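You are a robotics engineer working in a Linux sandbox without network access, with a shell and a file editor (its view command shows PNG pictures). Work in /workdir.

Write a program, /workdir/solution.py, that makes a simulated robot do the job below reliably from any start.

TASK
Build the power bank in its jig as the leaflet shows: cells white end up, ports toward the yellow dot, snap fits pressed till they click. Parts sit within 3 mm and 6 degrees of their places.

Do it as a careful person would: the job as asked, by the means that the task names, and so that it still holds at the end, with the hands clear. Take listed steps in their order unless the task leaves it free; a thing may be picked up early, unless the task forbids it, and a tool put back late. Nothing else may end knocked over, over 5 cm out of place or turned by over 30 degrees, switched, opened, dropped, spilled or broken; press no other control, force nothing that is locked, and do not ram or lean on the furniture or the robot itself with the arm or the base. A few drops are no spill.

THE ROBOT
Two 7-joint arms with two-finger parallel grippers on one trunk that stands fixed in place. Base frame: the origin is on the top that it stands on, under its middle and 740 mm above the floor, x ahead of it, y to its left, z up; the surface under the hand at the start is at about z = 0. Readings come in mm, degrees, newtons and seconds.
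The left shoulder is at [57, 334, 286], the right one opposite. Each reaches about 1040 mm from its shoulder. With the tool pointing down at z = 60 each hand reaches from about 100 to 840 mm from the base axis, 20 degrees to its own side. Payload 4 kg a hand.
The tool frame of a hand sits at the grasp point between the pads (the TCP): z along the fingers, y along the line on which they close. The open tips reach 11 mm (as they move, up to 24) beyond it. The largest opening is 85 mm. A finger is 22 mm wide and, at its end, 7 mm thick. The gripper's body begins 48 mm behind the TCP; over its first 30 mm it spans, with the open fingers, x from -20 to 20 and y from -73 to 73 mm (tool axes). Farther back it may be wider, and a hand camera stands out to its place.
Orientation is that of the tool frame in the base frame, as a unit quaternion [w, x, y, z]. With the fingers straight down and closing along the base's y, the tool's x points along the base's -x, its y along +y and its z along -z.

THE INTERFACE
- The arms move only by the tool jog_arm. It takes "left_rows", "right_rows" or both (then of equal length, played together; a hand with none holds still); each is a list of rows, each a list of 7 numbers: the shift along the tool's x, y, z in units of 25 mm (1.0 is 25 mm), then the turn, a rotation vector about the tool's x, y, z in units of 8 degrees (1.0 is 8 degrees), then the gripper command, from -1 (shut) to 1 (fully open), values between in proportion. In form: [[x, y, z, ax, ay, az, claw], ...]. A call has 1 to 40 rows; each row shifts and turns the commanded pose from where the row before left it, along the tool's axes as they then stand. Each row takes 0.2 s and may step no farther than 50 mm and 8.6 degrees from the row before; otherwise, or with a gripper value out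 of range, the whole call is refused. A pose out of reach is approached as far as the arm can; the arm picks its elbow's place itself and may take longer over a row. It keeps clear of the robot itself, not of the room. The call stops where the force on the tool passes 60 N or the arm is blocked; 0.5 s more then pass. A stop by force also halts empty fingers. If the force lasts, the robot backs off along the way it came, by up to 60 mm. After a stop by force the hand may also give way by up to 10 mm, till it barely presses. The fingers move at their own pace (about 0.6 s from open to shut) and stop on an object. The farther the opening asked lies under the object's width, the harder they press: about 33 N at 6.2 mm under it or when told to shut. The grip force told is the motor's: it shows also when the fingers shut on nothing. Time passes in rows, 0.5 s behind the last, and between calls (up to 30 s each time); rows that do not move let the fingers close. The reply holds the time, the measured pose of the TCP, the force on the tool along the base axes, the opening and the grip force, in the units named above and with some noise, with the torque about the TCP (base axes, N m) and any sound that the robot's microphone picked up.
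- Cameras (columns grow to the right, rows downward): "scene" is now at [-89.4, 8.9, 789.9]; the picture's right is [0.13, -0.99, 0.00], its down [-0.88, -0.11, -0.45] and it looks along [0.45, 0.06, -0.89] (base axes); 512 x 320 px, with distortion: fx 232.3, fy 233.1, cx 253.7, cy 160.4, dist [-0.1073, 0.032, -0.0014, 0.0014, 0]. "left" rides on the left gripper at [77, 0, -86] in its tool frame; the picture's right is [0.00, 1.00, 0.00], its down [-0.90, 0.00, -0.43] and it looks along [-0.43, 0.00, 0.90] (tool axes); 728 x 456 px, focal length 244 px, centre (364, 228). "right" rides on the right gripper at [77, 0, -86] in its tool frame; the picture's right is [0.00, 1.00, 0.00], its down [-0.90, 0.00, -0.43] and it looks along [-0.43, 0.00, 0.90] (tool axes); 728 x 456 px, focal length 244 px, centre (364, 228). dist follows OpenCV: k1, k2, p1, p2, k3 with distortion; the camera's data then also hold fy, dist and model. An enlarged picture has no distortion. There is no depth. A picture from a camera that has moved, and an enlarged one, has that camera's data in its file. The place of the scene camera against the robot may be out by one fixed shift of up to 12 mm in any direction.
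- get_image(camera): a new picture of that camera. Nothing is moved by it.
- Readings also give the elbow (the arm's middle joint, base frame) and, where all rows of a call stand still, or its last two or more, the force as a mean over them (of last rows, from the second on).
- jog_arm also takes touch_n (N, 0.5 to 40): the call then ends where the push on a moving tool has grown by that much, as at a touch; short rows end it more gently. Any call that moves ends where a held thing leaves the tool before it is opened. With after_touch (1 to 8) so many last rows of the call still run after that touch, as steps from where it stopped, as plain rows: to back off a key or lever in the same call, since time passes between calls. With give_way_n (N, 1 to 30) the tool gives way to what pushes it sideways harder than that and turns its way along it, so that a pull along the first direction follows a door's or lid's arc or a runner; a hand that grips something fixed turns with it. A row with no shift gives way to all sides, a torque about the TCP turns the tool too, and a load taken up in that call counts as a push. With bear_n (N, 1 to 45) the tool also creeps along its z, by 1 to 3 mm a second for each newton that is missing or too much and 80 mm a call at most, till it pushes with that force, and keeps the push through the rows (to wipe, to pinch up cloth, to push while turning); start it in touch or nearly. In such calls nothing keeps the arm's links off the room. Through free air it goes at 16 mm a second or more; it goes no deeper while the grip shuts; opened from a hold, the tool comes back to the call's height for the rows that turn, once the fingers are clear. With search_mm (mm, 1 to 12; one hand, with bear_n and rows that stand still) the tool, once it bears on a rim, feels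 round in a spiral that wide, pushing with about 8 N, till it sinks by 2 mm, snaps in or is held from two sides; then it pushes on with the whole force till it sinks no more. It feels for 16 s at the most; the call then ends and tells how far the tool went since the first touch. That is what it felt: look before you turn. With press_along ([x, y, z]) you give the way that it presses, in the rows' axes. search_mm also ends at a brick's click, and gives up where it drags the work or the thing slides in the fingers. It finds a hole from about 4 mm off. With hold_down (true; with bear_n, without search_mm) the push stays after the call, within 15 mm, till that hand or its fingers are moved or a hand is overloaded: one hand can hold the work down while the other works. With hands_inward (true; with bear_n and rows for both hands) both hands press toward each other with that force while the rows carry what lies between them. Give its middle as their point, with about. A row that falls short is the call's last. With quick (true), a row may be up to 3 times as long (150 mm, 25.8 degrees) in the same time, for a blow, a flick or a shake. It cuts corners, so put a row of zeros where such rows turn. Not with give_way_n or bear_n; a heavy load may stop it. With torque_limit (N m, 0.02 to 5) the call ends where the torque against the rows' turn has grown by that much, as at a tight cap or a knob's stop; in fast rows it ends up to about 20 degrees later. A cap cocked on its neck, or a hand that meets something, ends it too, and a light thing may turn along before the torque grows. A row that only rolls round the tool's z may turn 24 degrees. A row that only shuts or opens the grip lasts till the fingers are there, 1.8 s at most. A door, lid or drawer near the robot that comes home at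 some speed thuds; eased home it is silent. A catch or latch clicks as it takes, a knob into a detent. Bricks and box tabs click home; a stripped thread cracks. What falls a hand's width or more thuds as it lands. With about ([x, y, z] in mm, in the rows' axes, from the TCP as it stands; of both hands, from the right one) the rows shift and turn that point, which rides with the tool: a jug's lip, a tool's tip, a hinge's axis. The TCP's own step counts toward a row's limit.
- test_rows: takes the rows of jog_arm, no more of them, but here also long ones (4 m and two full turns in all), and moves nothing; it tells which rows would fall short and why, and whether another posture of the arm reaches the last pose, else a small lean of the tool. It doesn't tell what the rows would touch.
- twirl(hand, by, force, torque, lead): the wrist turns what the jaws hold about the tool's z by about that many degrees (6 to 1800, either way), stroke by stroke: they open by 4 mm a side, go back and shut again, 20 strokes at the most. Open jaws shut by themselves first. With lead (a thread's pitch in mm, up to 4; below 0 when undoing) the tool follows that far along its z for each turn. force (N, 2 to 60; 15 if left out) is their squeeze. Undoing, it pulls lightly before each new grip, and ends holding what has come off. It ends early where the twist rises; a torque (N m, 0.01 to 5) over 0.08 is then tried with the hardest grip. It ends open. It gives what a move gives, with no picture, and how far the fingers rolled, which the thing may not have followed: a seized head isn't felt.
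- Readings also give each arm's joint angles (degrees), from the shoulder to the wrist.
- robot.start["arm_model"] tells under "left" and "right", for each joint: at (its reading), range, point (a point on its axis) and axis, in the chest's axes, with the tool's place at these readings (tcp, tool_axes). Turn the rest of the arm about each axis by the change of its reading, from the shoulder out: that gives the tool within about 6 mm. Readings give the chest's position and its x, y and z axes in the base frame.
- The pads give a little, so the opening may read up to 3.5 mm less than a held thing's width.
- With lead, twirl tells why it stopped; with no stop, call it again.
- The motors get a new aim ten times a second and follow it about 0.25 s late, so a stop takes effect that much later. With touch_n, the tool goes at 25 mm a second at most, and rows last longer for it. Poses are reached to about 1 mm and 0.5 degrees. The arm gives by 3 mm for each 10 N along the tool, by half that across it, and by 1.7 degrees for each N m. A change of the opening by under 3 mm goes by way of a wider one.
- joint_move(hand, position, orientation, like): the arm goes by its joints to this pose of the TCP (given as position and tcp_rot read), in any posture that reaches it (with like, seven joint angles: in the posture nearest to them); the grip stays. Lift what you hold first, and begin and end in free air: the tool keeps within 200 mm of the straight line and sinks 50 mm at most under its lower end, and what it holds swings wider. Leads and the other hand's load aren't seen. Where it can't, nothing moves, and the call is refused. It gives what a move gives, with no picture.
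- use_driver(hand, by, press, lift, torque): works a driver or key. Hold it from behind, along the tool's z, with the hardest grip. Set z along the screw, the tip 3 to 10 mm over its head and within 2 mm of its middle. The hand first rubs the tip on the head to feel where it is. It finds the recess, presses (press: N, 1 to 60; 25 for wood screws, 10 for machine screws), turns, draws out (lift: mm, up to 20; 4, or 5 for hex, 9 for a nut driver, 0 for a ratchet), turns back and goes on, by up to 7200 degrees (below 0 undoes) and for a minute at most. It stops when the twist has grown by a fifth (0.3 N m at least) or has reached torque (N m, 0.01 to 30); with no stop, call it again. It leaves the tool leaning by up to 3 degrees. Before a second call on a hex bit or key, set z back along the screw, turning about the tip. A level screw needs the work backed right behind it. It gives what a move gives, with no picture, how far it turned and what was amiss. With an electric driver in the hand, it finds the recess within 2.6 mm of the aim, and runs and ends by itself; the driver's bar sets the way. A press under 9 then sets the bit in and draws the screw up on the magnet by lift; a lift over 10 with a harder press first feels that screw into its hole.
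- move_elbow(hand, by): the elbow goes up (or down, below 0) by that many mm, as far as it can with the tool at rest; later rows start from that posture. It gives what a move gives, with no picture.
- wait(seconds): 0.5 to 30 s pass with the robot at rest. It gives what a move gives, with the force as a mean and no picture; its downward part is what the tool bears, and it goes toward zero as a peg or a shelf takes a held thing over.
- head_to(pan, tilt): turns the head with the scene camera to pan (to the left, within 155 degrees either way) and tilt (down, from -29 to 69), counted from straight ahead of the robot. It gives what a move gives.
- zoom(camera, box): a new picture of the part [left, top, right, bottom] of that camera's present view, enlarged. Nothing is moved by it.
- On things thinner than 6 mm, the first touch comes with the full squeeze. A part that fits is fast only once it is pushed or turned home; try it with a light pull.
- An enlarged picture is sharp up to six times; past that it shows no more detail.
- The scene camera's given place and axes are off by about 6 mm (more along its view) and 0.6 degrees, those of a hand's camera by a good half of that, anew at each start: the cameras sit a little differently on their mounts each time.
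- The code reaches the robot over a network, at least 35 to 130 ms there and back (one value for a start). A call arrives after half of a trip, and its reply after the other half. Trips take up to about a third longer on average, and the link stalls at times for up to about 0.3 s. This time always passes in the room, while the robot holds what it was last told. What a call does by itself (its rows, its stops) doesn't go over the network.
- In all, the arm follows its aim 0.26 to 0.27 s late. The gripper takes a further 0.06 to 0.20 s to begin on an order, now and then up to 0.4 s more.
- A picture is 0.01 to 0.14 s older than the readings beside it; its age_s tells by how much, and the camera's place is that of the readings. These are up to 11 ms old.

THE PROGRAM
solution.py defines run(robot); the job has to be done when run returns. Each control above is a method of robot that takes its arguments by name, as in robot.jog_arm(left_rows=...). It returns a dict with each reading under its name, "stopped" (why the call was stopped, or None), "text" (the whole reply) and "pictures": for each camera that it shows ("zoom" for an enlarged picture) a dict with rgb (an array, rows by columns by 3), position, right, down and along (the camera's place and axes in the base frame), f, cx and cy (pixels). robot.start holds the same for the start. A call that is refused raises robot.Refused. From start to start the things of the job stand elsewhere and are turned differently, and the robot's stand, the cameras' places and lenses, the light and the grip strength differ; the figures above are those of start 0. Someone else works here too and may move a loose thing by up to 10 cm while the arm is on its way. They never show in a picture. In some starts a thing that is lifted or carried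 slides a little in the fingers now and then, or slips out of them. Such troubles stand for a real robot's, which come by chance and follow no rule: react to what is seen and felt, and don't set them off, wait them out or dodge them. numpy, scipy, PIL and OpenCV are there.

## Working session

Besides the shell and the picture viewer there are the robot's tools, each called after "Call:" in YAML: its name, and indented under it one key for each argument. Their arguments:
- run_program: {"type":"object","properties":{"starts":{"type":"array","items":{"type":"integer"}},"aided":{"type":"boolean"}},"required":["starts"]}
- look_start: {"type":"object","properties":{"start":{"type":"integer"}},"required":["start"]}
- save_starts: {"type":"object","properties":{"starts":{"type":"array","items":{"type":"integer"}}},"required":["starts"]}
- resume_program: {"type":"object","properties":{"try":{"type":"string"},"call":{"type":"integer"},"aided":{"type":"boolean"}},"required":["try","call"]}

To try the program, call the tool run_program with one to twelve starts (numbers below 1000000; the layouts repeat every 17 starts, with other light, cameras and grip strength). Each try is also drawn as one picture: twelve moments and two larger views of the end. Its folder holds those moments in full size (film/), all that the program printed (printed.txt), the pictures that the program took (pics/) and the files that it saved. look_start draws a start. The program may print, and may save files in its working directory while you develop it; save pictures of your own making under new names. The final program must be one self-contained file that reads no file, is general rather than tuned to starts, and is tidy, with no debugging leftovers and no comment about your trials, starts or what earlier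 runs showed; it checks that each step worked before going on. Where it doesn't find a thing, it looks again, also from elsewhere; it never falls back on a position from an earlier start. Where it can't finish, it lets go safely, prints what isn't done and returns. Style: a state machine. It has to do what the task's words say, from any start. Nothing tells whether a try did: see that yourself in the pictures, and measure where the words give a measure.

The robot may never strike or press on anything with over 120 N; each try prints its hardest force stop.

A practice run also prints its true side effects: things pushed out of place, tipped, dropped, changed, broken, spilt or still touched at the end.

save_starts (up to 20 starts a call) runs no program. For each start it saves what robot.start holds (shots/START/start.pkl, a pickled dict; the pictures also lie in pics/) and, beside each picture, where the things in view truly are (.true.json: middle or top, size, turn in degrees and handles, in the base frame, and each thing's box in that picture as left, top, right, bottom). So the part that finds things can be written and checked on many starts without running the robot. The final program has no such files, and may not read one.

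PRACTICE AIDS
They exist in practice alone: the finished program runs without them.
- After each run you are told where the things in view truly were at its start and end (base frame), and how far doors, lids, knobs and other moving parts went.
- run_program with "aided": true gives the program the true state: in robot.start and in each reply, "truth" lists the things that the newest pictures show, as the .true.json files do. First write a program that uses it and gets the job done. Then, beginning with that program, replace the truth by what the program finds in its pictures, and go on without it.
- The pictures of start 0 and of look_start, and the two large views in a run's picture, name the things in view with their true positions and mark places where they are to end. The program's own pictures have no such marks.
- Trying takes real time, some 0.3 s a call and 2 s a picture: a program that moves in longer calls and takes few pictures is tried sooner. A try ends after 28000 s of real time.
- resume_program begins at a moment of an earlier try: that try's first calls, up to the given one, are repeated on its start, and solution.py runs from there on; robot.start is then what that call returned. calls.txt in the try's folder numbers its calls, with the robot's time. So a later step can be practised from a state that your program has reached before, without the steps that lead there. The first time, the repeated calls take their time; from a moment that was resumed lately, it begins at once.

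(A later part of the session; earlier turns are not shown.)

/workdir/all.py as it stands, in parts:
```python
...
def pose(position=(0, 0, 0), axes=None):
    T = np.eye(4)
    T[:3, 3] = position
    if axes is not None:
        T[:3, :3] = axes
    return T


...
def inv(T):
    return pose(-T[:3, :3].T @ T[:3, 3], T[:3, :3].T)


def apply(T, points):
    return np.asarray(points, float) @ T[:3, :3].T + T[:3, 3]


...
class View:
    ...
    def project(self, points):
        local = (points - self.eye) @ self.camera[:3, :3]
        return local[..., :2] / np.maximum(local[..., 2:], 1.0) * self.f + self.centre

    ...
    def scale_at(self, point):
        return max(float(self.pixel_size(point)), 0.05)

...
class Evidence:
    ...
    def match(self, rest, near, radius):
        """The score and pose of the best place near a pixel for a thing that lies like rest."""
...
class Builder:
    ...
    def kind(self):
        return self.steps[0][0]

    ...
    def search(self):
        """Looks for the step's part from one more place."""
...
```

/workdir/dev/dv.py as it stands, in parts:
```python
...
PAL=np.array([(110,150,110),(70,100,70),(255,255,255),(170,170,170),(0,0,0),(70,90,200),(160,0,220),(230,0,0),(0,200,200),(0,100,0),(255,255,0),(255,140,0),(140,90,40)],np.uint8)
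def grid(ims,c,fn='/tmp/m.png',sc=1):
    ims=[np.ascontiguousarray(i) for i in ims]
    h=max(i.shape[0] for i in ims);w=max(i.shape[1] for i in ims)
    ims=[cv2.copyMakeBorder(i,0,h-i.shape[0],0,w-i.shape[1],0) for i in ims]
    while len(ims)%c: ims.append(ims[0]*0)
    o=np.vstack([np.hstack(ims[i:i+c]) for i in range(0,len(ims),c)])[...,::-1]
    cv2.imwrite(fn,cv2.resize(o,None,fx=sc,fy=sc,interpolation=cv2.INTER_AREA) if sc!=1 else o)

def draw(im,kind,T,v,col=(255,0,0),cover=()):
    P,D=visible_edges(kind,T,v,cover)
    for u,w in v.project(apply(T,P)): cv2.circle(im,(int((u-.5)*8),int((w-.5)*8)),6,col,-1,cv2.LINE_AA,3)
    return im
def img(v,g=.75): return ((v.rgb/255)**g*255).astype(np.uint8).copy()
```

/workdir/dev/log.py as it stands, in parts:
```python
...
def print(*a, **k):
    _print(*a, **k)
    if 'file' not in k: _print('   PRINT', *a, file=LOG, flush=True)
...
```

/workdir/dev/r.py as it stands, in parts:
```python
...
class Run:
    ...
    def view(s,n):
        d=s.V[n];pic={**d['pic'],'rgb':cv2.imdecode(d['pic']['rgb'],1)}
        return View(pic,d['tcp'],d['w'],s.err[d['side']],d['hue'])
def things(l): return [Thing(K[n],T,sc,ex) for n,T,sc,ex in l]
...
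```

View /tmp/m.png

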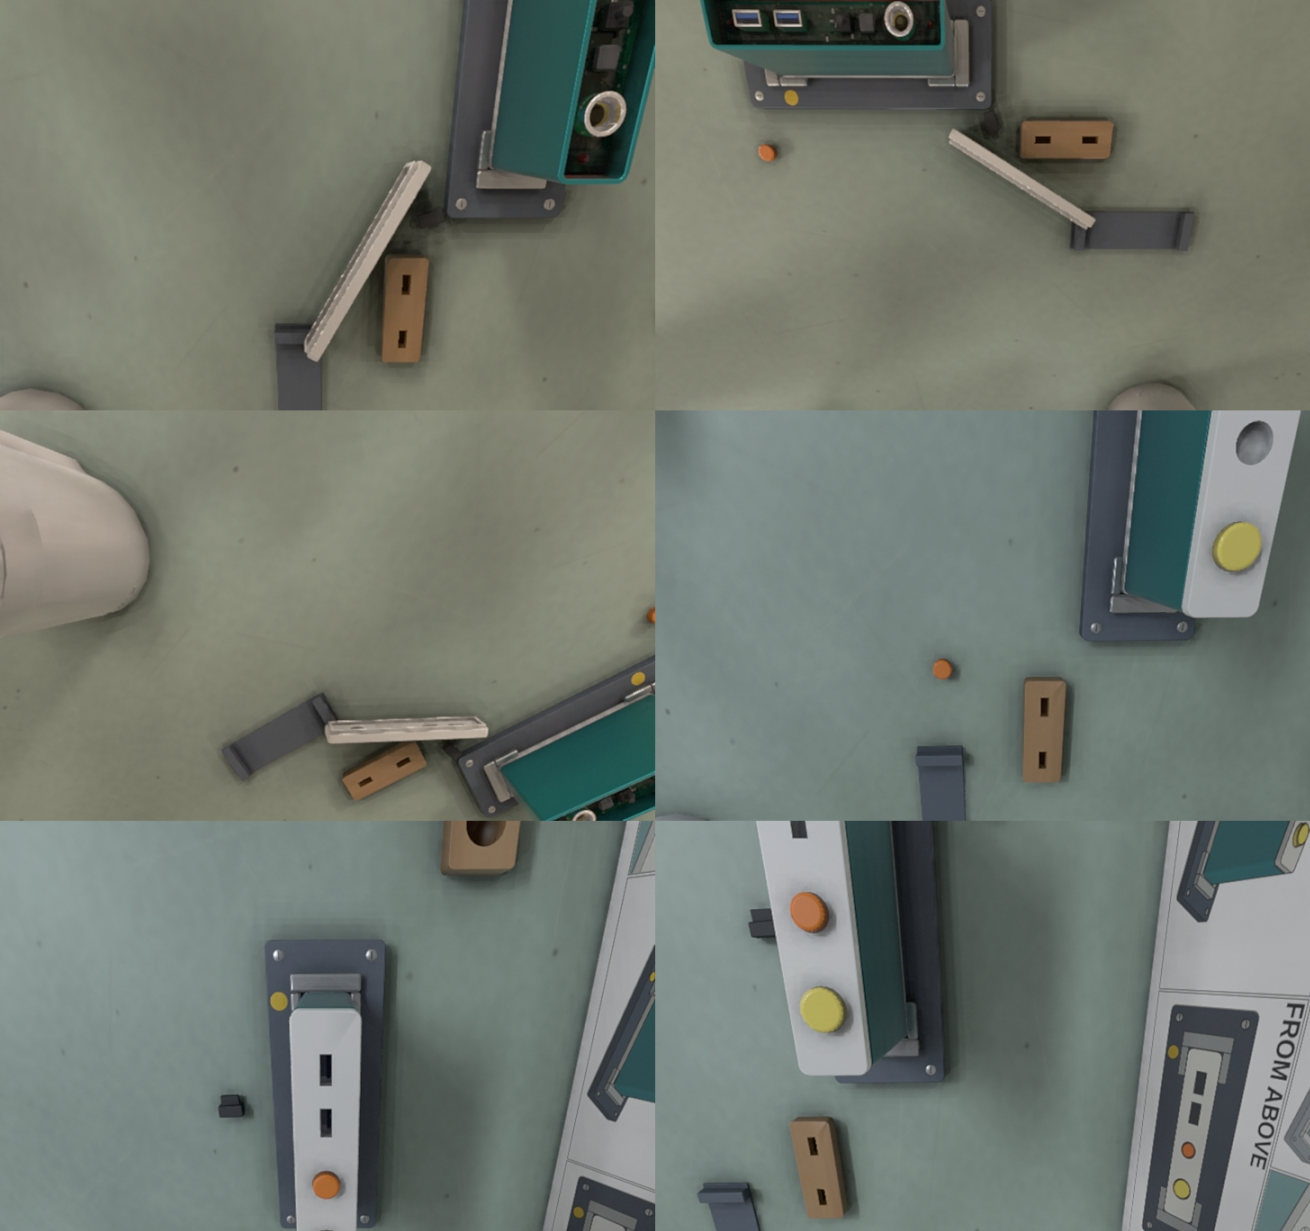

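```bash
cd /workdir && cat > dev/x.py <<'E'
from r import *
def crop(v,T,kind,im,r=45):
    c=v.project(apply(T,kind.middle));s=r/v.scale_at(apply(T,kind.middle))
    M=np.float32([[160/s,0,160-c[0]*160/s],[0,160/s,160-c[1]*160/s]])
    return cv2.warpAffine(im,M,(320,320))
ims=[]
for name,cases,r in (('019_start36',(35,37),45),('019_start38',(64,79),18)):
    R=Run(name)
    for c in cases:
        _,ns,th,oth,res=R.C[c];t=things(res)[0]
        for n in ns:
            v=R.view(n);ims.append(crop(v,t.pose,t.kind,draw(img(v),t.kind,t.pose,v) if n==ns[0] else img(v),r));ims.append(crop(v,t.pose,t.kind,PAL[v.labels],r))
            print(name,c,n,[(x['centre'],x.get('tilt'),x.get('yaw')) for x in R.V[n]['truth'] if np.linalg.norm(x['centre']-t.middle)<20],t.pose[:3,2],apply(inv(t.pose),v.eye))
grid(ims,4)
E
timeout 100 python3 dev/x.py
```

```text
019_start36 35 49 [([190.0, 224.0, 9.0], 90, 22.0)] [-0.37  0.93 -0.  ] [-192.29   43.7   -90.96]
019_start36 35 50 [([190.0, 224.0, 9.0], 90, 22.0)] [-0.37  0.93 -0.  ] [-161.38    0.5   -54.51]
019_start36 37 51 [([190.0, 224.0, 9.0], 90, 22.0)] [ 0.37 -0.93 -0.  ] [-211.89   46.83  -45.43]
019_start36 37 52 [([190.0, 224.0, 9.0], 90, 22.0)] [ 0.37 -0.93 -0.  ] [-160.26    2.58  -47.3 ]
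019_start38 64 79 [] [0. 0. 1.] [-80.47  50.35 218.34]
019_start38 64 80 [] [0. 0. 1.] [-80.42   5.98 167.56]
019_start38 79 93 [] [ 0.12 -0.99  0.  ] [ 50.68 213.17 -64.13]
019_start38 79 94 [] [ 0.12 -0.99  0.  ] [ 73.1  164.16 -25.11]
```

View /tmp/m.png

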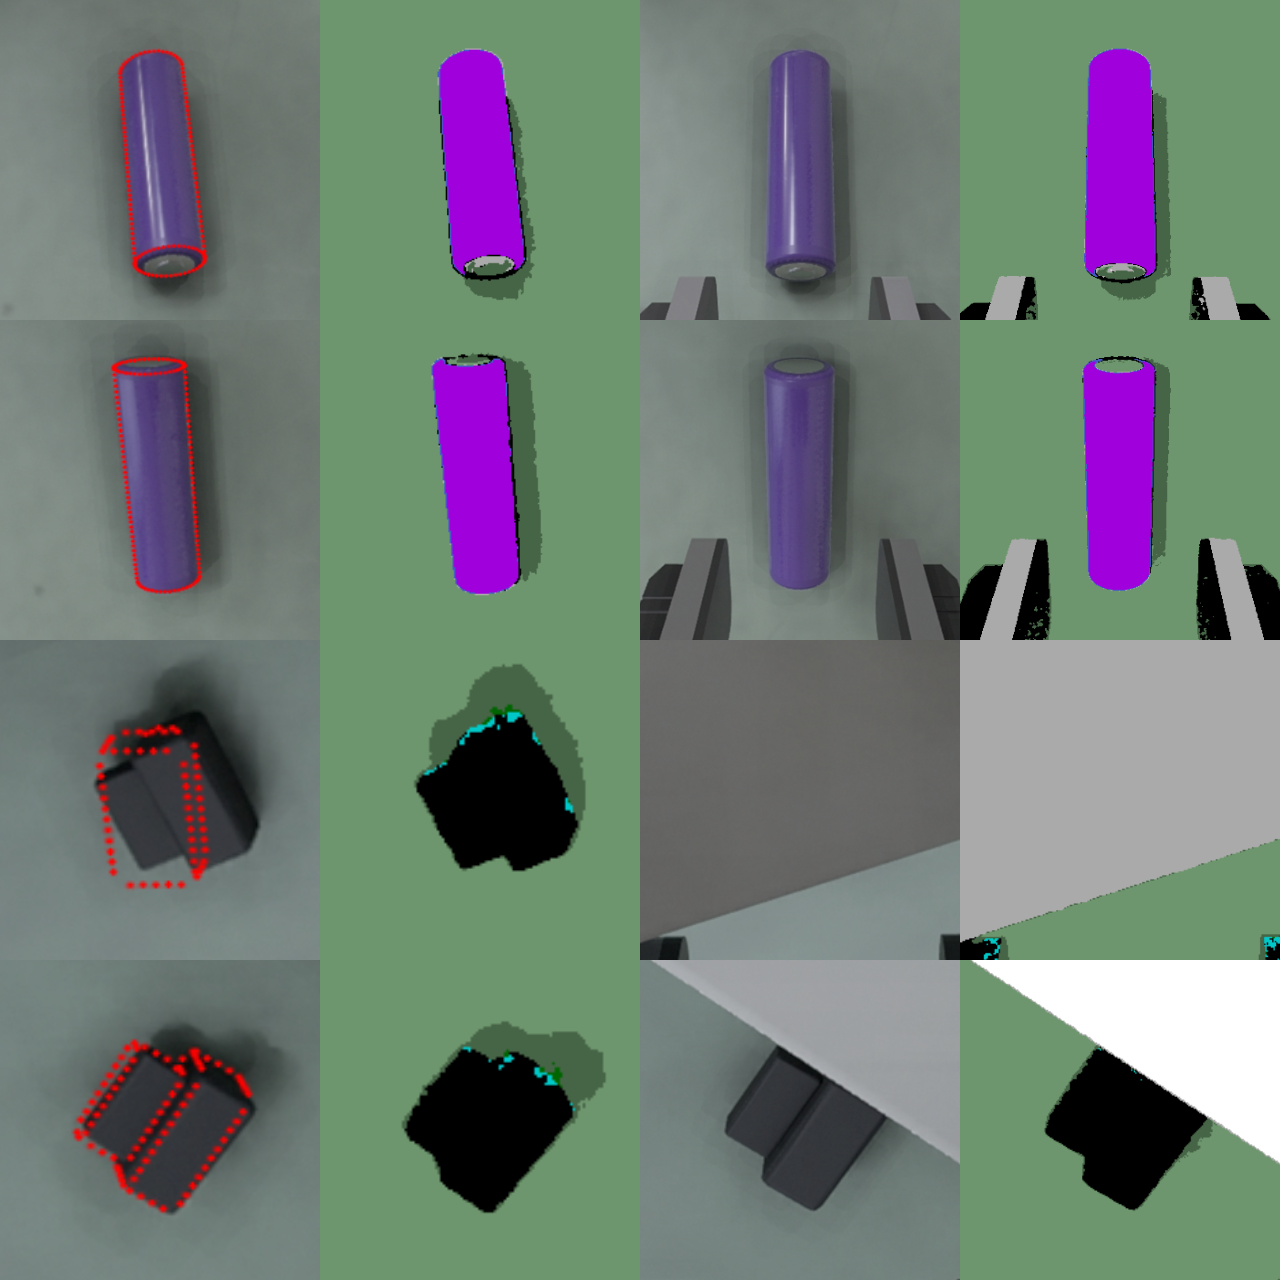

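```bash
cd /workdir && python3 - <<'E'
import re
for r,side in ((38,'r'),(39,'l'),(41,'r')):
    t=open(f'runs/019_start{r}/log.txt').read().split('\n');st='';out=[]
    for l in t:
        if re.match('[A-Z]',l): st=' '.join(l.split()[:3])
        m=re.search(r"#(\d+) \S+ %s .*?(\[.*?\]) w.*\('E', (\[.*?\]), (\[.*?\])\)"%side,l)
        if m: out.append((st,m[1],re.sub(' +',' ',m[2]),eval(m[4])))
    k=next(i for i,o in enumerate(out) if abs(o[3][2])>90)
    for o in out[max(k-3,0):k+2]: print(r,*o)
E
grep -n "press home" runs/019_start41/log.txt; grep -n "HEARD" runs/019_start41/log.txt | sed 's/  */ /g' | cut -c1-130; sed -n '/^INSERT dust/,/^ADVANCE/p' runs/019_start38/log.txt | sed 's/  */ /g' | cut -c1-150
```

```text
38 SURVEY bottom cap@0 4 [ 339.2 -506.1 364.5] [-99.0, 17.0, -86.0, 92.0, 17.0, 87.0, 102.0]
38 SURVEY bottom cap@0 25 [ 339.8 -205.6 363.4] [-102.0, -1.0, -121.0, 96.0, -1.0, 84.0, 70.0]
38 SURVEY bottom cap@0 31 [380.9 -68.1 139.6] [-101.0, -43.0, -112.0, 105.0, -44.0, 64.0, 6.0]
39 SURVEY bottom cap@0 1 [339.6 469.9 364.2] [-86.0, 3.0, -62.0, 95.0, 2.0, 84.0, 115.0]
39 SURVEY bottom cap@0 7 [340.3 168.6 364.3] [-83.0, -25.0, -78.0, 93.0, -25.0, 92.0, 95.0]
39 SURVEY bottom cap@0 8 [340.4 169.2 365. ] [-85.0, -9.0, -101.0, 93.0, -9.0, 85.0, 74.0]
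39 SURVEY bottom cap@0 14 [380.9 31.6 140. ] [-96.0, -52.0, -101.0, 101.0, -53.0, 74.0, 8.0]
41 SURVEY bottom cap@0 4 [ 340.2 -511.8 364.9] [-97.0, 17.0, -82.0, 91.0, 16.0, 87.0, 104.0]
41 SURVEY bottom cap@0 25 [ 339.4 -213.9 364.3] [-102.0, 0.0, -121.0, 96.0, 0.0, 84.0, 71.0]
41 SURVEY bottom cap@0 31 [377.9 -76.4 139.6] [-101.0, -42.0, -112.0, 107.0, -44.0, 63.0, 7.0]
99:   press home z 45.80 ['snap']
136:   press home z 71.53 ['snap']
375:   press home z 120.90 []
412:   press home z 134.00 ['snap']
525:   press home z 133.60 ['snap']
565:   press home z 135.50 ['snap']
612:   press home z 141.90 ['snap']
650:   press home z 146.70 ['snap']
688:   press home z 146.70 ['snap']
728:   press home z 149.90 ['snap']
766:   press home z 149.90 ['snap']
97: #67 146.0 r jog_a n=6 {'bear_n': 24, 'give_way_n': 1} [380.9 -69.5 45.6] w 0.0 F [-0.2 -0.6 22.7] HEARD snap 
127: #88 183.0 r jog_a n=7 {'touch_n': 3} [380.1 -69.1 55.7] w 23.3 F [ 1.4 1.5 -1.2] HEARD snap stopped in row 7 (right hand): th
402: #293 479.2 l jog_a n=7 {'touch_n': 3} [380.2 -38.7 124.6] w 6.8 F [0.7 0.3 0.1] HEARD snap stopped in row 7 (left hand): the 
516: #386 572.8 l jog_a n=7 {'touch_n': 3} [ 379.9 -110.2 125.1] w 15.0 F [ 0.7 -1.1 2.5] HEARD snap 
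563: #420 626.8 l jog_a n=6 {'bear_n': 20, 'give_way_n': 1} [380.5 -70.3 134.8] w 19.2 F [-0.6 1.4 19.8] HEARD snap 
595: #444 666.7 r jog_a n=2 [379.7 -69.6 137. ] w 37.1 F [ 0.8 0.3 -0.5] HEARD snap 
641: #480 718.0 r jog_a n=7 {'touch_n': 3} [ 379.6 -110.3 144.1] w 15.9 F [0.2 0.7 0.8] HEARD snap stopped in row 7 (right hand): 
679: #508 753.6 r jog_a n=7 {'touch_n': 3} [380.1 -86.3 143.8] w 11.9 F [ 0.3 -0.3 0.5] HEARD snap stopped in row 7 (right hand): 
725: #544 802.0 l jog_a n=7 {'touch_n': 2} [380.2 -28. 152. ] w 0.0 F [ 0.4 0. -0.4] HEARD snap stopped in row 5 (left hand): the 
756: #567 829.7 l jog_a n=9 {'bear_n': 7, 'give_way_n': 1} [380.4 -50.1 144.7] w 8.8 F [-1.2 1.5 8.3] HEARD snap 
INSERT dust stopper@42 t=1290 real=2061 cpu=213
 #879 1291.3 l jog_a n=2 [381.4 -27.8 152.2] w 9.0 F [-0.6 -0.4 -0.3] 
 #880 1292.2 l joint n=0 [380. -27.9 152.6] w 9.0 F [-0.4 0.9 -0.3] 
 #881 1294.6 l jog_a n=9 {'touch_n': 3} [380.3 -28.4 146.1] w 9.0 F [-0.1 0.3 0.7] HEARD snap stopped in row 9 (left hand): the force on the tool chan
 #882 1296.6 l jog_a n=7 {'bear_n': 7, 'give_way_n': 1} [380.1 -28.6 144.8] w 9.0 F [-0.3 0.2 6.5] 
 #883 1297.5 l joint n=0 [380.1 -28.7 144.9] w 9.0 F [1.1 0. 0.6] 
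 #884 1299.0 l jog_a n=2 [380.1 -28.7 144.8] w 17.9 F [ 0.1 -0.6 -0.4] 
 #885 1300.0 l jog_a n=2 [381.1 -28.6 158.6] w 17.9 F [-0.2 -0.5 0.5] 
PRESS dust stopper@42 t=1300 real=2085 cpu=213
 #886 1301.5 l jog_a n=2 [381.2 -28.7 158.9] w 0.1 F [ 0.1 -0.8 -0.6] 
 #887 1302.3 l jog_a n=1 [380.3 -27.6 155.4] w 0.1 F [ 0.2 -0.7 0.1] 
 #888 1304.1 l jog_a n=7 {'touch_n': 2} [380.5 -28.1 151.1] w 0.1 F [ 0.9 -0.1 0.6] stopped in row 6 (left hand): the force on the tool changed by as 
 #889 1305.9 l jog_a n=6 {'bear_n': 20, 'give_way_n': 1} [380.4 -27.8 149.8] w 0.1 F [-2. 0.2 18.6] HEARD snap 
 #890 1306.8 l joint n=0 [380.3 -27.6 157. ] w 0.1 F [ 0. -0.1 0.9] 
 press home z 149.90 ['snap', 'snap']
ADVANCE dust stopper@42 t=1307 real=2100 cpu=213
```

```bash
cd /workdir && for r in 018_start34 018_start43 019_start3{5,6,7,8,9} 019_start40; do echo "== $r"; python3 - $r <<'E'
import re,sys
st='';out=[]
for l in open(f'runs/{sys.argv[1]}/log.txt'):
    if re.match('[A-Z]',l): st=l.split(' t=')[0]
    m=re.search(r'HEARD ((snap|pop|thud|click|, )+)',l)
    if m: out.append(st.replace('cell holder','').replace('torch ','').replace('@0','')+':'+m[1]+('(%s)'%re.search(r"bear_n': (\d+)",l)[1] if 'bear_n' in l else ''))
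print('; '.join(out))
E
done; ls start0/pics pics | head -30
```

```text
== 018_start34
PRESS bottom cap:snap(24); INSERT black :snap; INSERT charge board:snap; INSERT reflector@-40:snap; PRESS sleeve:snap(20); PRESS top cap:snap(24); PRESS top cap:pop; PRESS top cap:snap; PRESS top cap:pop, pop; PRESS top cap:snap; PRESS top cap:snap(32); PRESS top cap:pop, pop
== 018_start43
PRESS bottom cap:snap(24); PRESS black :snap(18); EXAMINE cell@-10:pop; INSERT cell@-10:snap; INSERT charge board:snap; INSERT reflector@-40:snap; PRESS sleeve:snap; CHOOSE top cap:pop; INSERT top cap:snap; PRESS top cap:snap(24); PRESS top cap:pop; PRESS top cap:snap(24); PRESS top cap:pop; PRESS lens@-40:snap(12)
== 019_start35
PRESS bottom cap:snap(24); INSERT black :snap; INSERT cell@10:pop; INSERT cell@51:pop; INSERT cell@51:snap
== 019_start36
PRESS bottom cap:snap(24); PRESS black :snap(18); CARRY cell@51:thud
== 019_start37
PRESS bottom cap:snap(24); INSERT black :snap; INSERT charge board:snap; INSERT reflector@-40:snap; PRESS sleeve:snap
== 019_start38
PRESS bottom cap:snap(24); INSERT black :snap; INSERT charge board:snap; INSERT reflector@-40:snap; PRESS sleeve:snap(20); INSERT top cap:snap; PRESS top cap:pop(24); PRESS top cap:pop(40); PRESS top cap:snap; INSERT lens@-40:snap; CARRY button@-8:thud; INSERT button@-8:snap; CARRY dust stopper@42:thud; CARRY dust stopper@42:thud; EXAMINE dust stopper@42:snap; EXAMINE dust stopper@42:pop; INSERT dust stopper@42:snap; PRESS dust stopper@42:snap(20)
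== 019_start39
PRESS bottom cap:snap(24); INSERT black :snap; INSERT charge board:snap; INSERT reflector@-40:snap; PRESS sleeve:snap; PRESS top cap:snap(24); EXAMINE lens@-40:pop, pop; CHOOSE lens@-40:pop; INSERT lens@-40:snap; PRESS lens@-40:snap
== 019_start40
PRESS bottom cap:snap(24); INSERT black :snap; INSERT charge board:snap; INSERT reflector@-40:snap; PRESS sleeve:snap(20); CARRY top cap:thud
pics:

start0/pics:
000_left.json
000_left.png
000_right.json
000_right.png
000_scene.json
000_scene.png
```

```bash
cd /workdir && sed -n '/^INSERT sleeve/,/^ADVANCE/p;/^INSERT top cap/,/^ADVANCE/p' runs/019_start38/log.txt | sed 's/stopped in row \([0-9]*\) ([a-z]* hand): the force on the tool changed.*/TOUCH \1/;s/  */ /g' | cut -c1-150; grep -n "HEARD \(snap\|pop\)" -B6 runs/019_start38/log.txt | awk -F'[-:]' '$1>745 && $1<1150' | sed 's/  */ /g' | cut -c1-170; sed -n '/^INSERT top cap/,/^ADVANCE/p' runs/019_start41/log.txt | sed 's/stopped in row \([0-9]*\) ([a-z]* hand): the force on the tool changed.*/TOUCH \1/;s/  */ /g' | cut -c1-150
```

```text
INSERT sleeve@0 t=564 real=915 cpu=97
 #349 567.4 r jog_a n=2 [381. -68.8 200.3] w 27.5 F [ 0.2 -0.4 -1.9] 
 #350 568.3 r joint n=0 [379.4 -69.1 201.3] w 27.5 F [-0.2 0.4 -1.7] 
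 #351 576.8 r jog_a n=39 {'touch_n': 3} [379.9 -68.6 108.5] w 27.5 F [ 0.1 -0.1 -0.6] 
 #352 578.2 r jog_a n=2 [380. -68.6 108.5] w 36.9 F [-0.1 0.1 0.7] 
 #353 579.5 r jog_a n=3 [379.5 -68.6 144.2] w 36.9 F [-0.3 -0.2 -0.3] 
PRESS sleeve@0 t=580 real=945 cpu=97
 #354 580.8 r jog_a n=2 [379.9 -68.8 144.3] w 18.7 F [-0.2 0.1 -0.5] 
 #355 581.6 r jog_a n=1 [379.8 -70. 144.3] w 18.7 F [ 0.4 -0.4 0.3] 
 #356 582.6 r joint n=0 [379.6 -69.4 141.6] w 18.7 F [-0.2 -0.6 -0.8] 
 #357 584.4 r jog_a n=7 {'touch_n': 2} [380.2 -70. 136.3] w 18.7 F [0.2 0.7 1.3] TOUCH 6
 #358 586.3 r jog_a n=6 {'bear_n': 20, 'give_way_n': 1} [380.7 -69.9 134.6] w 19.6 F [-1.3 -0.6 19.3] HEARD snap 
 #359 587.2 r joint n=0 [380.7 -70. 141.3] w 18.9 F [ 0.5 -0.1 0.2] 
 press home z 135.50 ['snap']
ADVANCE sleeve@0 t=587 real=958 cpu=97
INSERT top cap@0 t=612 real=1004 cpu=103
 #376 615.3 r jog_a n=2 [380.3 -70.5 142.6] w 27.8 F [ 0.5 -0.2 -0.1] 
 #377 616.2 r joint n=0 [380.1 -69.5 141.4] w 27.8 F [ 0.1 0.2 -1.2] 
 #378 618.1 r jog_a n=6 {'touch_n': 3} [380. -69.8 136.8] w 27.8 F [0.3 0.4 0.3] TOUCH 6
 #379 619.6 r jog_a n=2 [380. -69.8 136.8] w 37.3 F [ 0.8 0.5 -0.3] HEARD snap 
 #380 620.6 r jog_a n=2 [379.7 -70. 149.9] w 37.3 F [-0.2 0. -0.9] 
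PRESS top cap@0 t=621 real=1020 cpu=103
 #381 622.1 r jog_a n=2 [379.7 -70. 149.9] w 0.2 F [ 0.4 -0.2 -0.1] 
 #382 622.9 r jog_a n=1 [379.8 -63.5 147.9] w 0.2 F [-0.6 -0.2 0.9] 
 #383 624.5 r jog_a n=7 {'touch_n': 2} [380. -64.4 143.3] w 0.2 F [-1.3 -0.4 0.8] TOUCH 5
 #384 626.4 r jog_a n=6 {'bear_n': 24, 'give_way_n': 1} [380.2 -64.2 143.2] w 0.2 F [-1.2 0.2 22.6] 
 #385 627.4 r joint n=0 [380.2 -64. 149.7] w 0.2 F [0. 0.6 0.3] 
 #386 628.6 r jog_a n=3 [ 379.1 -121.1 148.2] w 0.2 F [ 0.7 -0.5 0.6] 
 #387 629.5 r joint n=0 [ 380.1 -119.7 148.5] w 0.2 F [-0.1 0.4 0.4] 
 #388 631.3 r jog_a n=7 {'touch_n': 2} [ 380.4 -119.5 143.4] w 0.2 F [ 0.1 -0.1 0.2] TOUCH 6
 #389 633.1 r jog_a n=6 {'bear_n': 24, 'give_way_n': 1} [ 380.8 -120. 142.7] w 0.2 F [-1.2 0. 23.3] HEARD pop 
 #390 634.1 r joint n=0 [ 380.9 -120.1 149.6] w 0.2 F [-0.2 0.1 0.9] 
 #391 635.8 r jog_a n=5 [379.5 -19.1 148. ] w 0.2 F [-0.3 0.1 0.7] 
 #392 637.5 r jog_a n=7 {'touch_n': 2} [379.8 -20.3 143.4] w 0.2 F [-1. -0.2 0.5] TOUCH 5
 #393 639.4 r jog_a n=6 {'bear_n': 24, 'give_way_n': 1} [380.6 -19.8 142.8] w 0.2 F [-1.6 0.1 23.1] 
 #394 640.3 r joint n=0 [380.5 -19.8 149.8] w 0.2 F [-1.1 0. 0.2] 
 #395 641.4 r jog_a n=2 [380.8 -63.7 148.7] w 0.2 F [-0.5 0.4 1.1] 
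 #396 643.2 r jog_a n=7 {'touch_n': 2} [380.5 -64.5 143.4] w 0.2 F [-0.6 0. 0.8] TOUCH 6
 #397 645.0 r jog_a n=6 {'bear_n': 32, 'give_way_n': 1} [380.8 -64.4 143.1] w 0.2 F [-1.3 1.2 32.3] 
 #398 646.0 r joint n=0 [380.9 -63.9 150.3] w 0.2 F [-0.8 0.4 -0.1] 
 #399 647.2 r jog_a n=3 [ 380.5 -120.5 147.8] w 0.2 F [-0.3 -0.7 0.1] 
 #400 649.0 r jog_a n=7 {'touch_n': 2} [ 380.4 -120.5 143.3] w 0.2 F [-0.1 0.4 0.8] TOUCH 6
 #401 650.8 r jog_a n=6 {'bear_n': 32, 'give_way_n': 1} [ 380.8 -120.8 142.4] w 0.2 F [-1.8 0.1 31.4] 
 #402 651.8 r joint n=0 [ 380.1 -120.7 149.6] w 0.2 F [ 0.6 -0.2 -0.4] 
 #403 653.4 r jog_a n=5 [380.8 -21. 146.6] w 0.2 F [0.1 0.5 0.2] 
 #404 654.3 r joint n=0 [379.4 -19.4 148.2] w 0.2 F [ 0.3 -0.4 -0.1] 
 #405 656.1 r jog_a n=7 {'touch_n': 2} [380. -20. 143.2] w 0.2 F [-0.4 0. 0.5] TOUCH 6
 #406 657.9 r jog_a n=6 {'bear_n': 32, 'give_way_n': 1} [380.5 -19.4 142.6] w 0.2 F [-1.7 -0.1 32. ] 
 #407 658.9 r joint n=0 [380.4 -19.8 149.7] w 0.2 F [ 0.6 -0.4 -0.1] 
 #408 659.9 r jog_a n=2 [379.9 -64.4 148. ] w 0.2 F [-0.1 -0.4 -0.9] 
 #409 661.7 r jog_a n=7 {'touch_n': 2} [380.4 -64.1 143.2] w 0.2 F [0.4 0. 1.2] TOUCH 6
 #410 663.5 r jog_a n=6 {'bear_n': 40, 'give_way_n': 1} [380.7 -64. 142.9] w 0.2 F [-2.5 -0.1 40.2] 
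 #411 664.7 r joint n=0 [380.3 -64.2 149.7] w 0.2 F [ 0.4 -0.1 0.1] 
 #412 665.9 r jog_a n=3 [ 380. -120.3 147.9] w 0.2 F [ 0.3 0.2 -0.3] 
 #413 667.7 r jog_a n=7 {'touch_n': 2} [ 380.5 -119.6 143.1] w 0.2 F [-0.6 -0.3 0.2] TOUCH 6
 #414 669.6 r jog_a n=6 {'bear_n': 40, 'give_way_n': 1} [ 381. -120.5 142.3] w 0.2 F [-2.4 0.6 38. ] 
 #415 670.5 r joint n=0 [ 380.5 -120.9 149. ] w 0.2 F [-0.2 0.5 -0.2] 
 #416 672.2 r jog_a n=5 [380. -19.1 148.4] w 0.2 F [0.8 0.4 0.1] 
 #417 674.2 r jog_a n=7 {'touch_n': 2} [379.9 -19.7 143.2] w 0.2 F [-0.6 -0.6 -0.1] TOUCH 7
 #418 676.0 r jog_a n=6 {'bear_n': 40, 'give_way_n': 1} [381.3 -19. 142.2] w 0.2 F [-1.5 -1. 39. ] HEARD pop 
 #419 677.0 r joint n=0 [381.2 -18.9 149.2] w 0.2 F [ 0.5 -0.4 -0.1] HEARD snap 
 press home z 141.90 ['snap', 'pop', 'pop', 'snap']
ADVANCE top cap@0 t=677 real=1144 cpu=104
811-CHOOSE dust stopper@42 t=962 real=1583 cpu=144
812- #624 967.1 r jog_a n=13 [464. -67.2 166.9] w 35.9 F [ 0.4 0. -0.2] ('E', [268.0, -249.0, 640.0], [23.0, 32.0, -15.0, 91.0, 10.0, 58.0, 48.0])
813- grasp right black cell holder [418.6 -66. 37.3] yaw 88.8 tilt 176.7 lvl 21.4 s 0.70 tool [418.64 -65.98 53.15] yaw -91 lean -0 open 36 w 23.7 detours 3 cost 834
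814-EXAMINE dust stopper@42 t=967 real=1591 cpu=145
815- view 87
816- update 1.5s 
817: #627 971.1 r jog_a n=3 [422.7 -66.4 118.9] w 35.4 F [4.6 0.1 3.2] HEARD snap 
818- #628 972.0 r joint n=0 [422.5 -66.4 118.9] w 35.4 F [ 6. -0.9 2.9] 
819- view 88
820- measure case 73 black cell holder [418.6 -66. 37.3] yaw 88.8 tilt 176.7 lvl 21.4 s 0.70 -> black cell holder [401.2 -56.5 50.8] yaw 93.3 tilt 91.2 lvl 37.4 s 0.40 4.
821- PRINT The black cell holder is not where it was seen.
822: #631 979.1 r jog_a n=3 [417.7 -66.7 207.2] w 35.8 F [-0.4 -0.4 0.6] HEARD pop 
1033- truly off [-0.14 0.37 0.2 ] from grip [-0.03 0.27 0.2 ] tilt 0
1034- held case 92 dust stopper moved [ 0.11 -0.11 -0. ] [ 0. -0. -0.01] support 1.00 n 21 0.2s
1035- goal [380.1 -27.87 112.1 ] tool z 143.80
1036-INSERT dust stopper@42 t=1290 real=2061 cpu=213
1037- #879 1291.3 l jog_a n=2 [381.4 -27.8 152.2] w 9.0 F [-0.6 -0.4 -0.3] 
1038- #880 1292.2 l joint n=0 [380. -27.9 152.6] w 9.0 F [-0.4 0.9 -0.3] 
1039: #881 1294.6 l jog_a n=9 {'touch_n': 3} [380.3 -28.4 146.1] w 9.0 F [-0.1 0.3 0.7] HEARD snap stopped in row 9 (left hand): the force on the tool changed by as much 
1042- #884 1299.0 l jog_a n=2 [380.1 -28.7 144.8] w 17.9 F [ 0.1 -0.6 -0.4] 
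1043- #885 1300.0 l jog_a n=2 [381.1 -28.6 158.6] w 17.9 F [-0.2 -0.5 0.5] 
1044-PRESS dust stopper@42 t=1300 real=2085 cpu=213
1045- #886 1301.5 l jog_a n=2 [381.2 -28.7 158.9] w 0.1 F [ 0.1 -0.8 -0.6] 
1046- #887 1302.3 l jog_a n=1 [380.3 -27.6 155.4] w 0.1 F [ 0.2 -0.7 0.1] 
1047- #888 1304.1 l jog_a n=7 {'touch_n': 2} [380.5 -28.1 151.1] w 0.1 F [ 0.9 -0.1 0.6] stopped in row 6 (left hand): the force on the tool changed by as much as was ask
1048: #889 1305.9 l jog_a n=6 {'bear_n': 20, 'give_way_n': 1} [380.4 -27.8 149.8] w 0.1 F [-2. 0.2 18.6] HEARD snap 
INSERT top cap@0 t=661 real=1120 cpu=133
 #442 663.7 r jog_a n=2 [380.3 -69. 141.9] w 27.6 F [-0.4 -0.7 -0.1] 
 #443 665.5 r jog_a n=6 {'touch_n': 3} [379.7 -69.5 137. ] w 27.6 F [ 0.4 0.9 -0.1] TOUCH 6
 #444 666.7 r jog_a n=2 [379.7 -69.6 137. ] w 37.1 F [ 0.8 0.3 -0.5] HEARD snap 
 #445 667.7 r jog_a n=2 [379.5 -69.7 150.9] w 37.1 F [-1. 0.8 0.3] 
PRESS top cap@0 t=668 real=1134 cpu=133
 #446 669.0 r jog_a n=2 [379.6 -69.6 150.9] w 0.0 F [ 0. -1.7 1.1] 
 #447 669.9 r jog_a n=1 [380.5 -64.4 148.2] w 0.0 F [ 0.5 -0.3 0.4] 
 #448 671.6 r jog_a n=7 {'touch_n': 2} [380.8 -64.6 143.4] w 0.0 F [-0.1 -1.1 0.9] TOUCH 6
 #449 673.4 r jog_a n=6 {'bear_n': 24, 'give_way_n': 1} [380.8 -64.2 143.3] w 0.0 F [-0.7 -1.2 24.1] 
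 #450 674.5 r joint n=0 [381. -64.5 150. ] w 0.0 F [-0.3 0.3 0.2] 
 #451 675.7 r jog_a n=3 [ 380.3 -119.8 148.8] w 0.0 F [ 0.8 -0.5 -0.5] 
 #452 677.5 r jog_a n=7 {'touch_n': 2} [ 380.8 -119.9 143.4] w 0.0 F [-0.2 0. 1.5] TOUCH 6
 #453 679.3 r jog_a n=6 {'bear_n': 24, 'give_way_n': 1} [ 380.8 -120.3 142.8] w 0.0 F [-0.9 -0.2 23.8] 
 #454 680.3 r joint n=0 [ 381.2 -120.2 150.1] w 0.0 F [ 0.1 -0.1 0.8] 
 #455 681.9 r jog_a n=5 [379.2 -19.5 146.7] w 0.0 F [ 0. 1. -0.7] 
 #456 682.8 r joint n=0 [380.1 -20.1 148.1] w 0.0 F [ 0.3 -0.1 -0.6] 
 #457 684.6 r jog_a n=7 {'touch_n': 2} [379.8 -19.8 143.3] w 0.0 F [ 0.2 -0.6 0.4] TOUCH 6
 #458 686.4 r jog_a n=6 {'bear_n': 24, 'give_way_n': 1} [379.8 -19.3 143. ] w 0.0 F [ 0.7 0.1 22.6] 
 #459 687.4 r joint n=0 [379.8 -20. 149.7] w 0.0 F [ 0.3 0.7 -0.1] 
 press home z 141.90 ['snap']
ADVANCE top cap@0 t=687 real=1176 cpu=133
```

```bash
cd /workdir && python3 - <<'E'
import re,glob
for f in sorted(glob.glob('runs/01[89]_start[34]*/log.txt')):
    st='';out={}
    for l in open(f):
        if re.match('[A-Z]',l): st=l.split(' t=')[0]
        m=re.search(r"\{'(touch_n|bear_n)': (\d+).*?\[\s*\S+\s+\S+\s+(\S+)\s*\] w",l)
        if m and st.startswith(('PRESS','INSERT')) and 'cell@' not in st:
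            out.setdefault(st.split(' ',1)[1].split('@')[0].replace(' cell holder','').replace('torch ','').replace('charge ',''),[]).append(('i' if st[0]=='I' else '')+m[3]+('*' if 'snap' in l else '')+('!' if 'pop' in l else ''))
    print(f[5:16],' | '.join(k+' '+' '.join(v[:4]) for k,v in out.items()))
E
ls runs/002_start1/pics runs/003_start0/pics | head -40
```

```text
018_start34 bottom cap i41.6 i38.3 47.1 45.4* | black i55.1* 71.3 71.2 | red i109.3 121. 120.9 | board i125.* 134.1 133.8 | reflector i126.4* 133.8 133.3 | sleeve i108.3 136.4 134.3* | top cap i137.2 143.4 142.3* 142.2
018_start43 bottom cap i38.5 47.1 45.5* | black i57. 72.4 71.2* | red i110.1 120.9 120.8 | board i125.* 134.2 134. | reflector i126.1* 133.6 133.3 | sleeve i108.6 135.5* 130.7 | top cap i137.6* 143.4 142.1* 143.2 | lens i148.8 151.8 146.5*
019_start35 bottom cap i39. 47.1 45.3* | black i56.7* 71.9 71.8 | red i109. 118.9
019_start36 bottom cap i40.5 47.2 45.6* | black i59.5 72.6 71.2*
019_start37 bottom cap i38.6 47.1 45.4* | black i55.1* 71.3 71.2 | red i109.6 120.9 120.8 | board i125.9* 134.2 134. | reflector i125.9* 133.8 133.3 | sleeve i108.5 135.9* 134.3
019_start38 bottom cap i37.8 47.1 45.4* | black i57.2* 71.5 71.3 | red i109.1 120.9 120.8 | board i125.1* 134.3 134.1 | reflector i125.6* 133.8 133.3 | sleeve i108.5 136.3 134.6* | top cap i136.8 143.3 143.2 143.4 | lens i143.5* 147.8 147.4 | button i143.7* 147.8 147.4 | dust stopper i146.1* i144.8 151.1 149.8*
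019_start39 bottom cap i38.5 47.2 45.5* | black i54.5* 71.5 71.3 | red i109.1 120.9 120.8 | board i125.5* 134.2 134. | reflector i126.4* 133.6 133.5 | sleeve i109.2 135.8* 134.3 | top cap i136.6 143.4 142.1* 142.1 | lens i149.2* i148.7 i149. i148.5
019_start40 bottom cap i40.6 47.3 45.4* | black i54.9* 71.3 71.1 | red i111.8 121. 120.9 | board i125.3* 134.4 133.9 | reflector i125.5* 133.7 133.4 | sleeve i186.4 i154.3 i187.5 i148.8
019_start41 bottom cap i38.2 47.1 45.6* | black i55.7* 71.7 71.5 | red i109.2 120.7 120.6 | board i124.6* 134.2 134. | reflector i125.1* 133.9 133.4 | sleeve i108.8 136.5 134.8* | top cap i137. 143.4 143.3 143.4 | lens i144.1* 147.9 147.6 | button i143.8* 147.9 147.6 | dust stopper i144.1 i143.8 152.* 150.2
runs/002_start1/pics:
000_left.json
000_left.png
000_right.json
000_right.png
000_scene.json
000_scene.png

runs/003_start0/pics:
000_left.json
000_left.png
000_right.json
000_right.png
000_scene.json
000_scene.png
001_zoom.json
001_zoom.png
002_zoom.json
002_zoom.png
005_scene.json
005_scene.png
006_zoom.json
006_zoom.png
```

```bash
cd /workdir && python3 - <<'E'
import cv2,glob,numpy as np
fs=sorted(glob.glob('runs/003_start0/pics/*zoom.png'));print(len(fs),fs[:8])
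ims=[cv2.resize(cv2.imread(f),(364,228)) for f in fs[:12]]
while len(ims)%4: ims.append(ims[0]*0)
cv2.imwrite('/tmp/m.png',np.vstack([np.hstack(ims[i:i+4]) for i in range(0,len(ims),4)]))
E
```

```text
3 ['runs/003_start0/pics/001_zoom.png', 'runs/003_start0/pics/002_zoom.png', 'runs/003_start0/pics/006_zoom.png']
```

View /tmp/m.png

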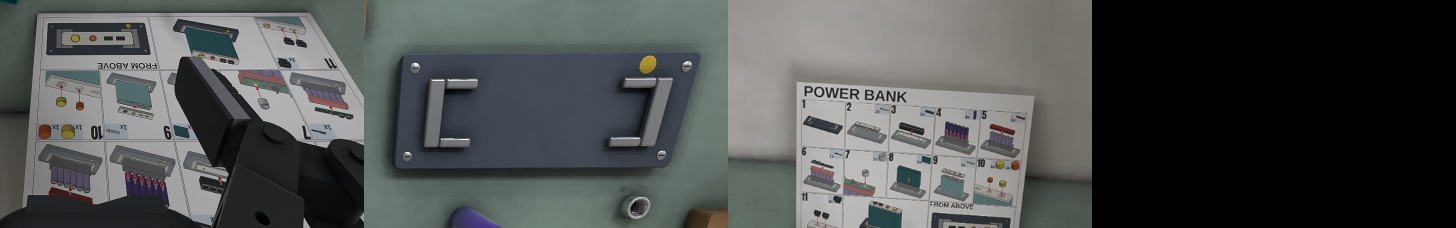

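```bash
cd /workdir && for d in runs/00[4-9]_start0 runs/01[01]_start0; do echo $d $(ls $d/pics/*.png | wc -l); done; python3 - <<'E'
import cv2,glob,numpy as np
fs=sorted(glob.glob('runs/004_start0/pics/*.png'))[3:19]
print([f[-12:] for f in fs])
ims=[cv2.resize(cv2.imread(f),(300,188)) for f in fs]
while len(ims)%4: ims.append(ims[0]*0)
cv2.imwrite('/tmp/m.png',np.vstack([np.hstack(ims[i:i+4]) for i in range(0,len(ims),4)]))
E
```

```text
runs/004_start0 9
runs/005_start0 25
runs/006_start0 25
runs/007_start0 5
runs/008_start0 33
runs/009_start0 3
runs/010_start0 21
runs/011_start0 7
['03_right.png', '07_scene.png', '008_zoom.png', '009_zoom.png', '010_zoom.png', '011_zoom.png']
```

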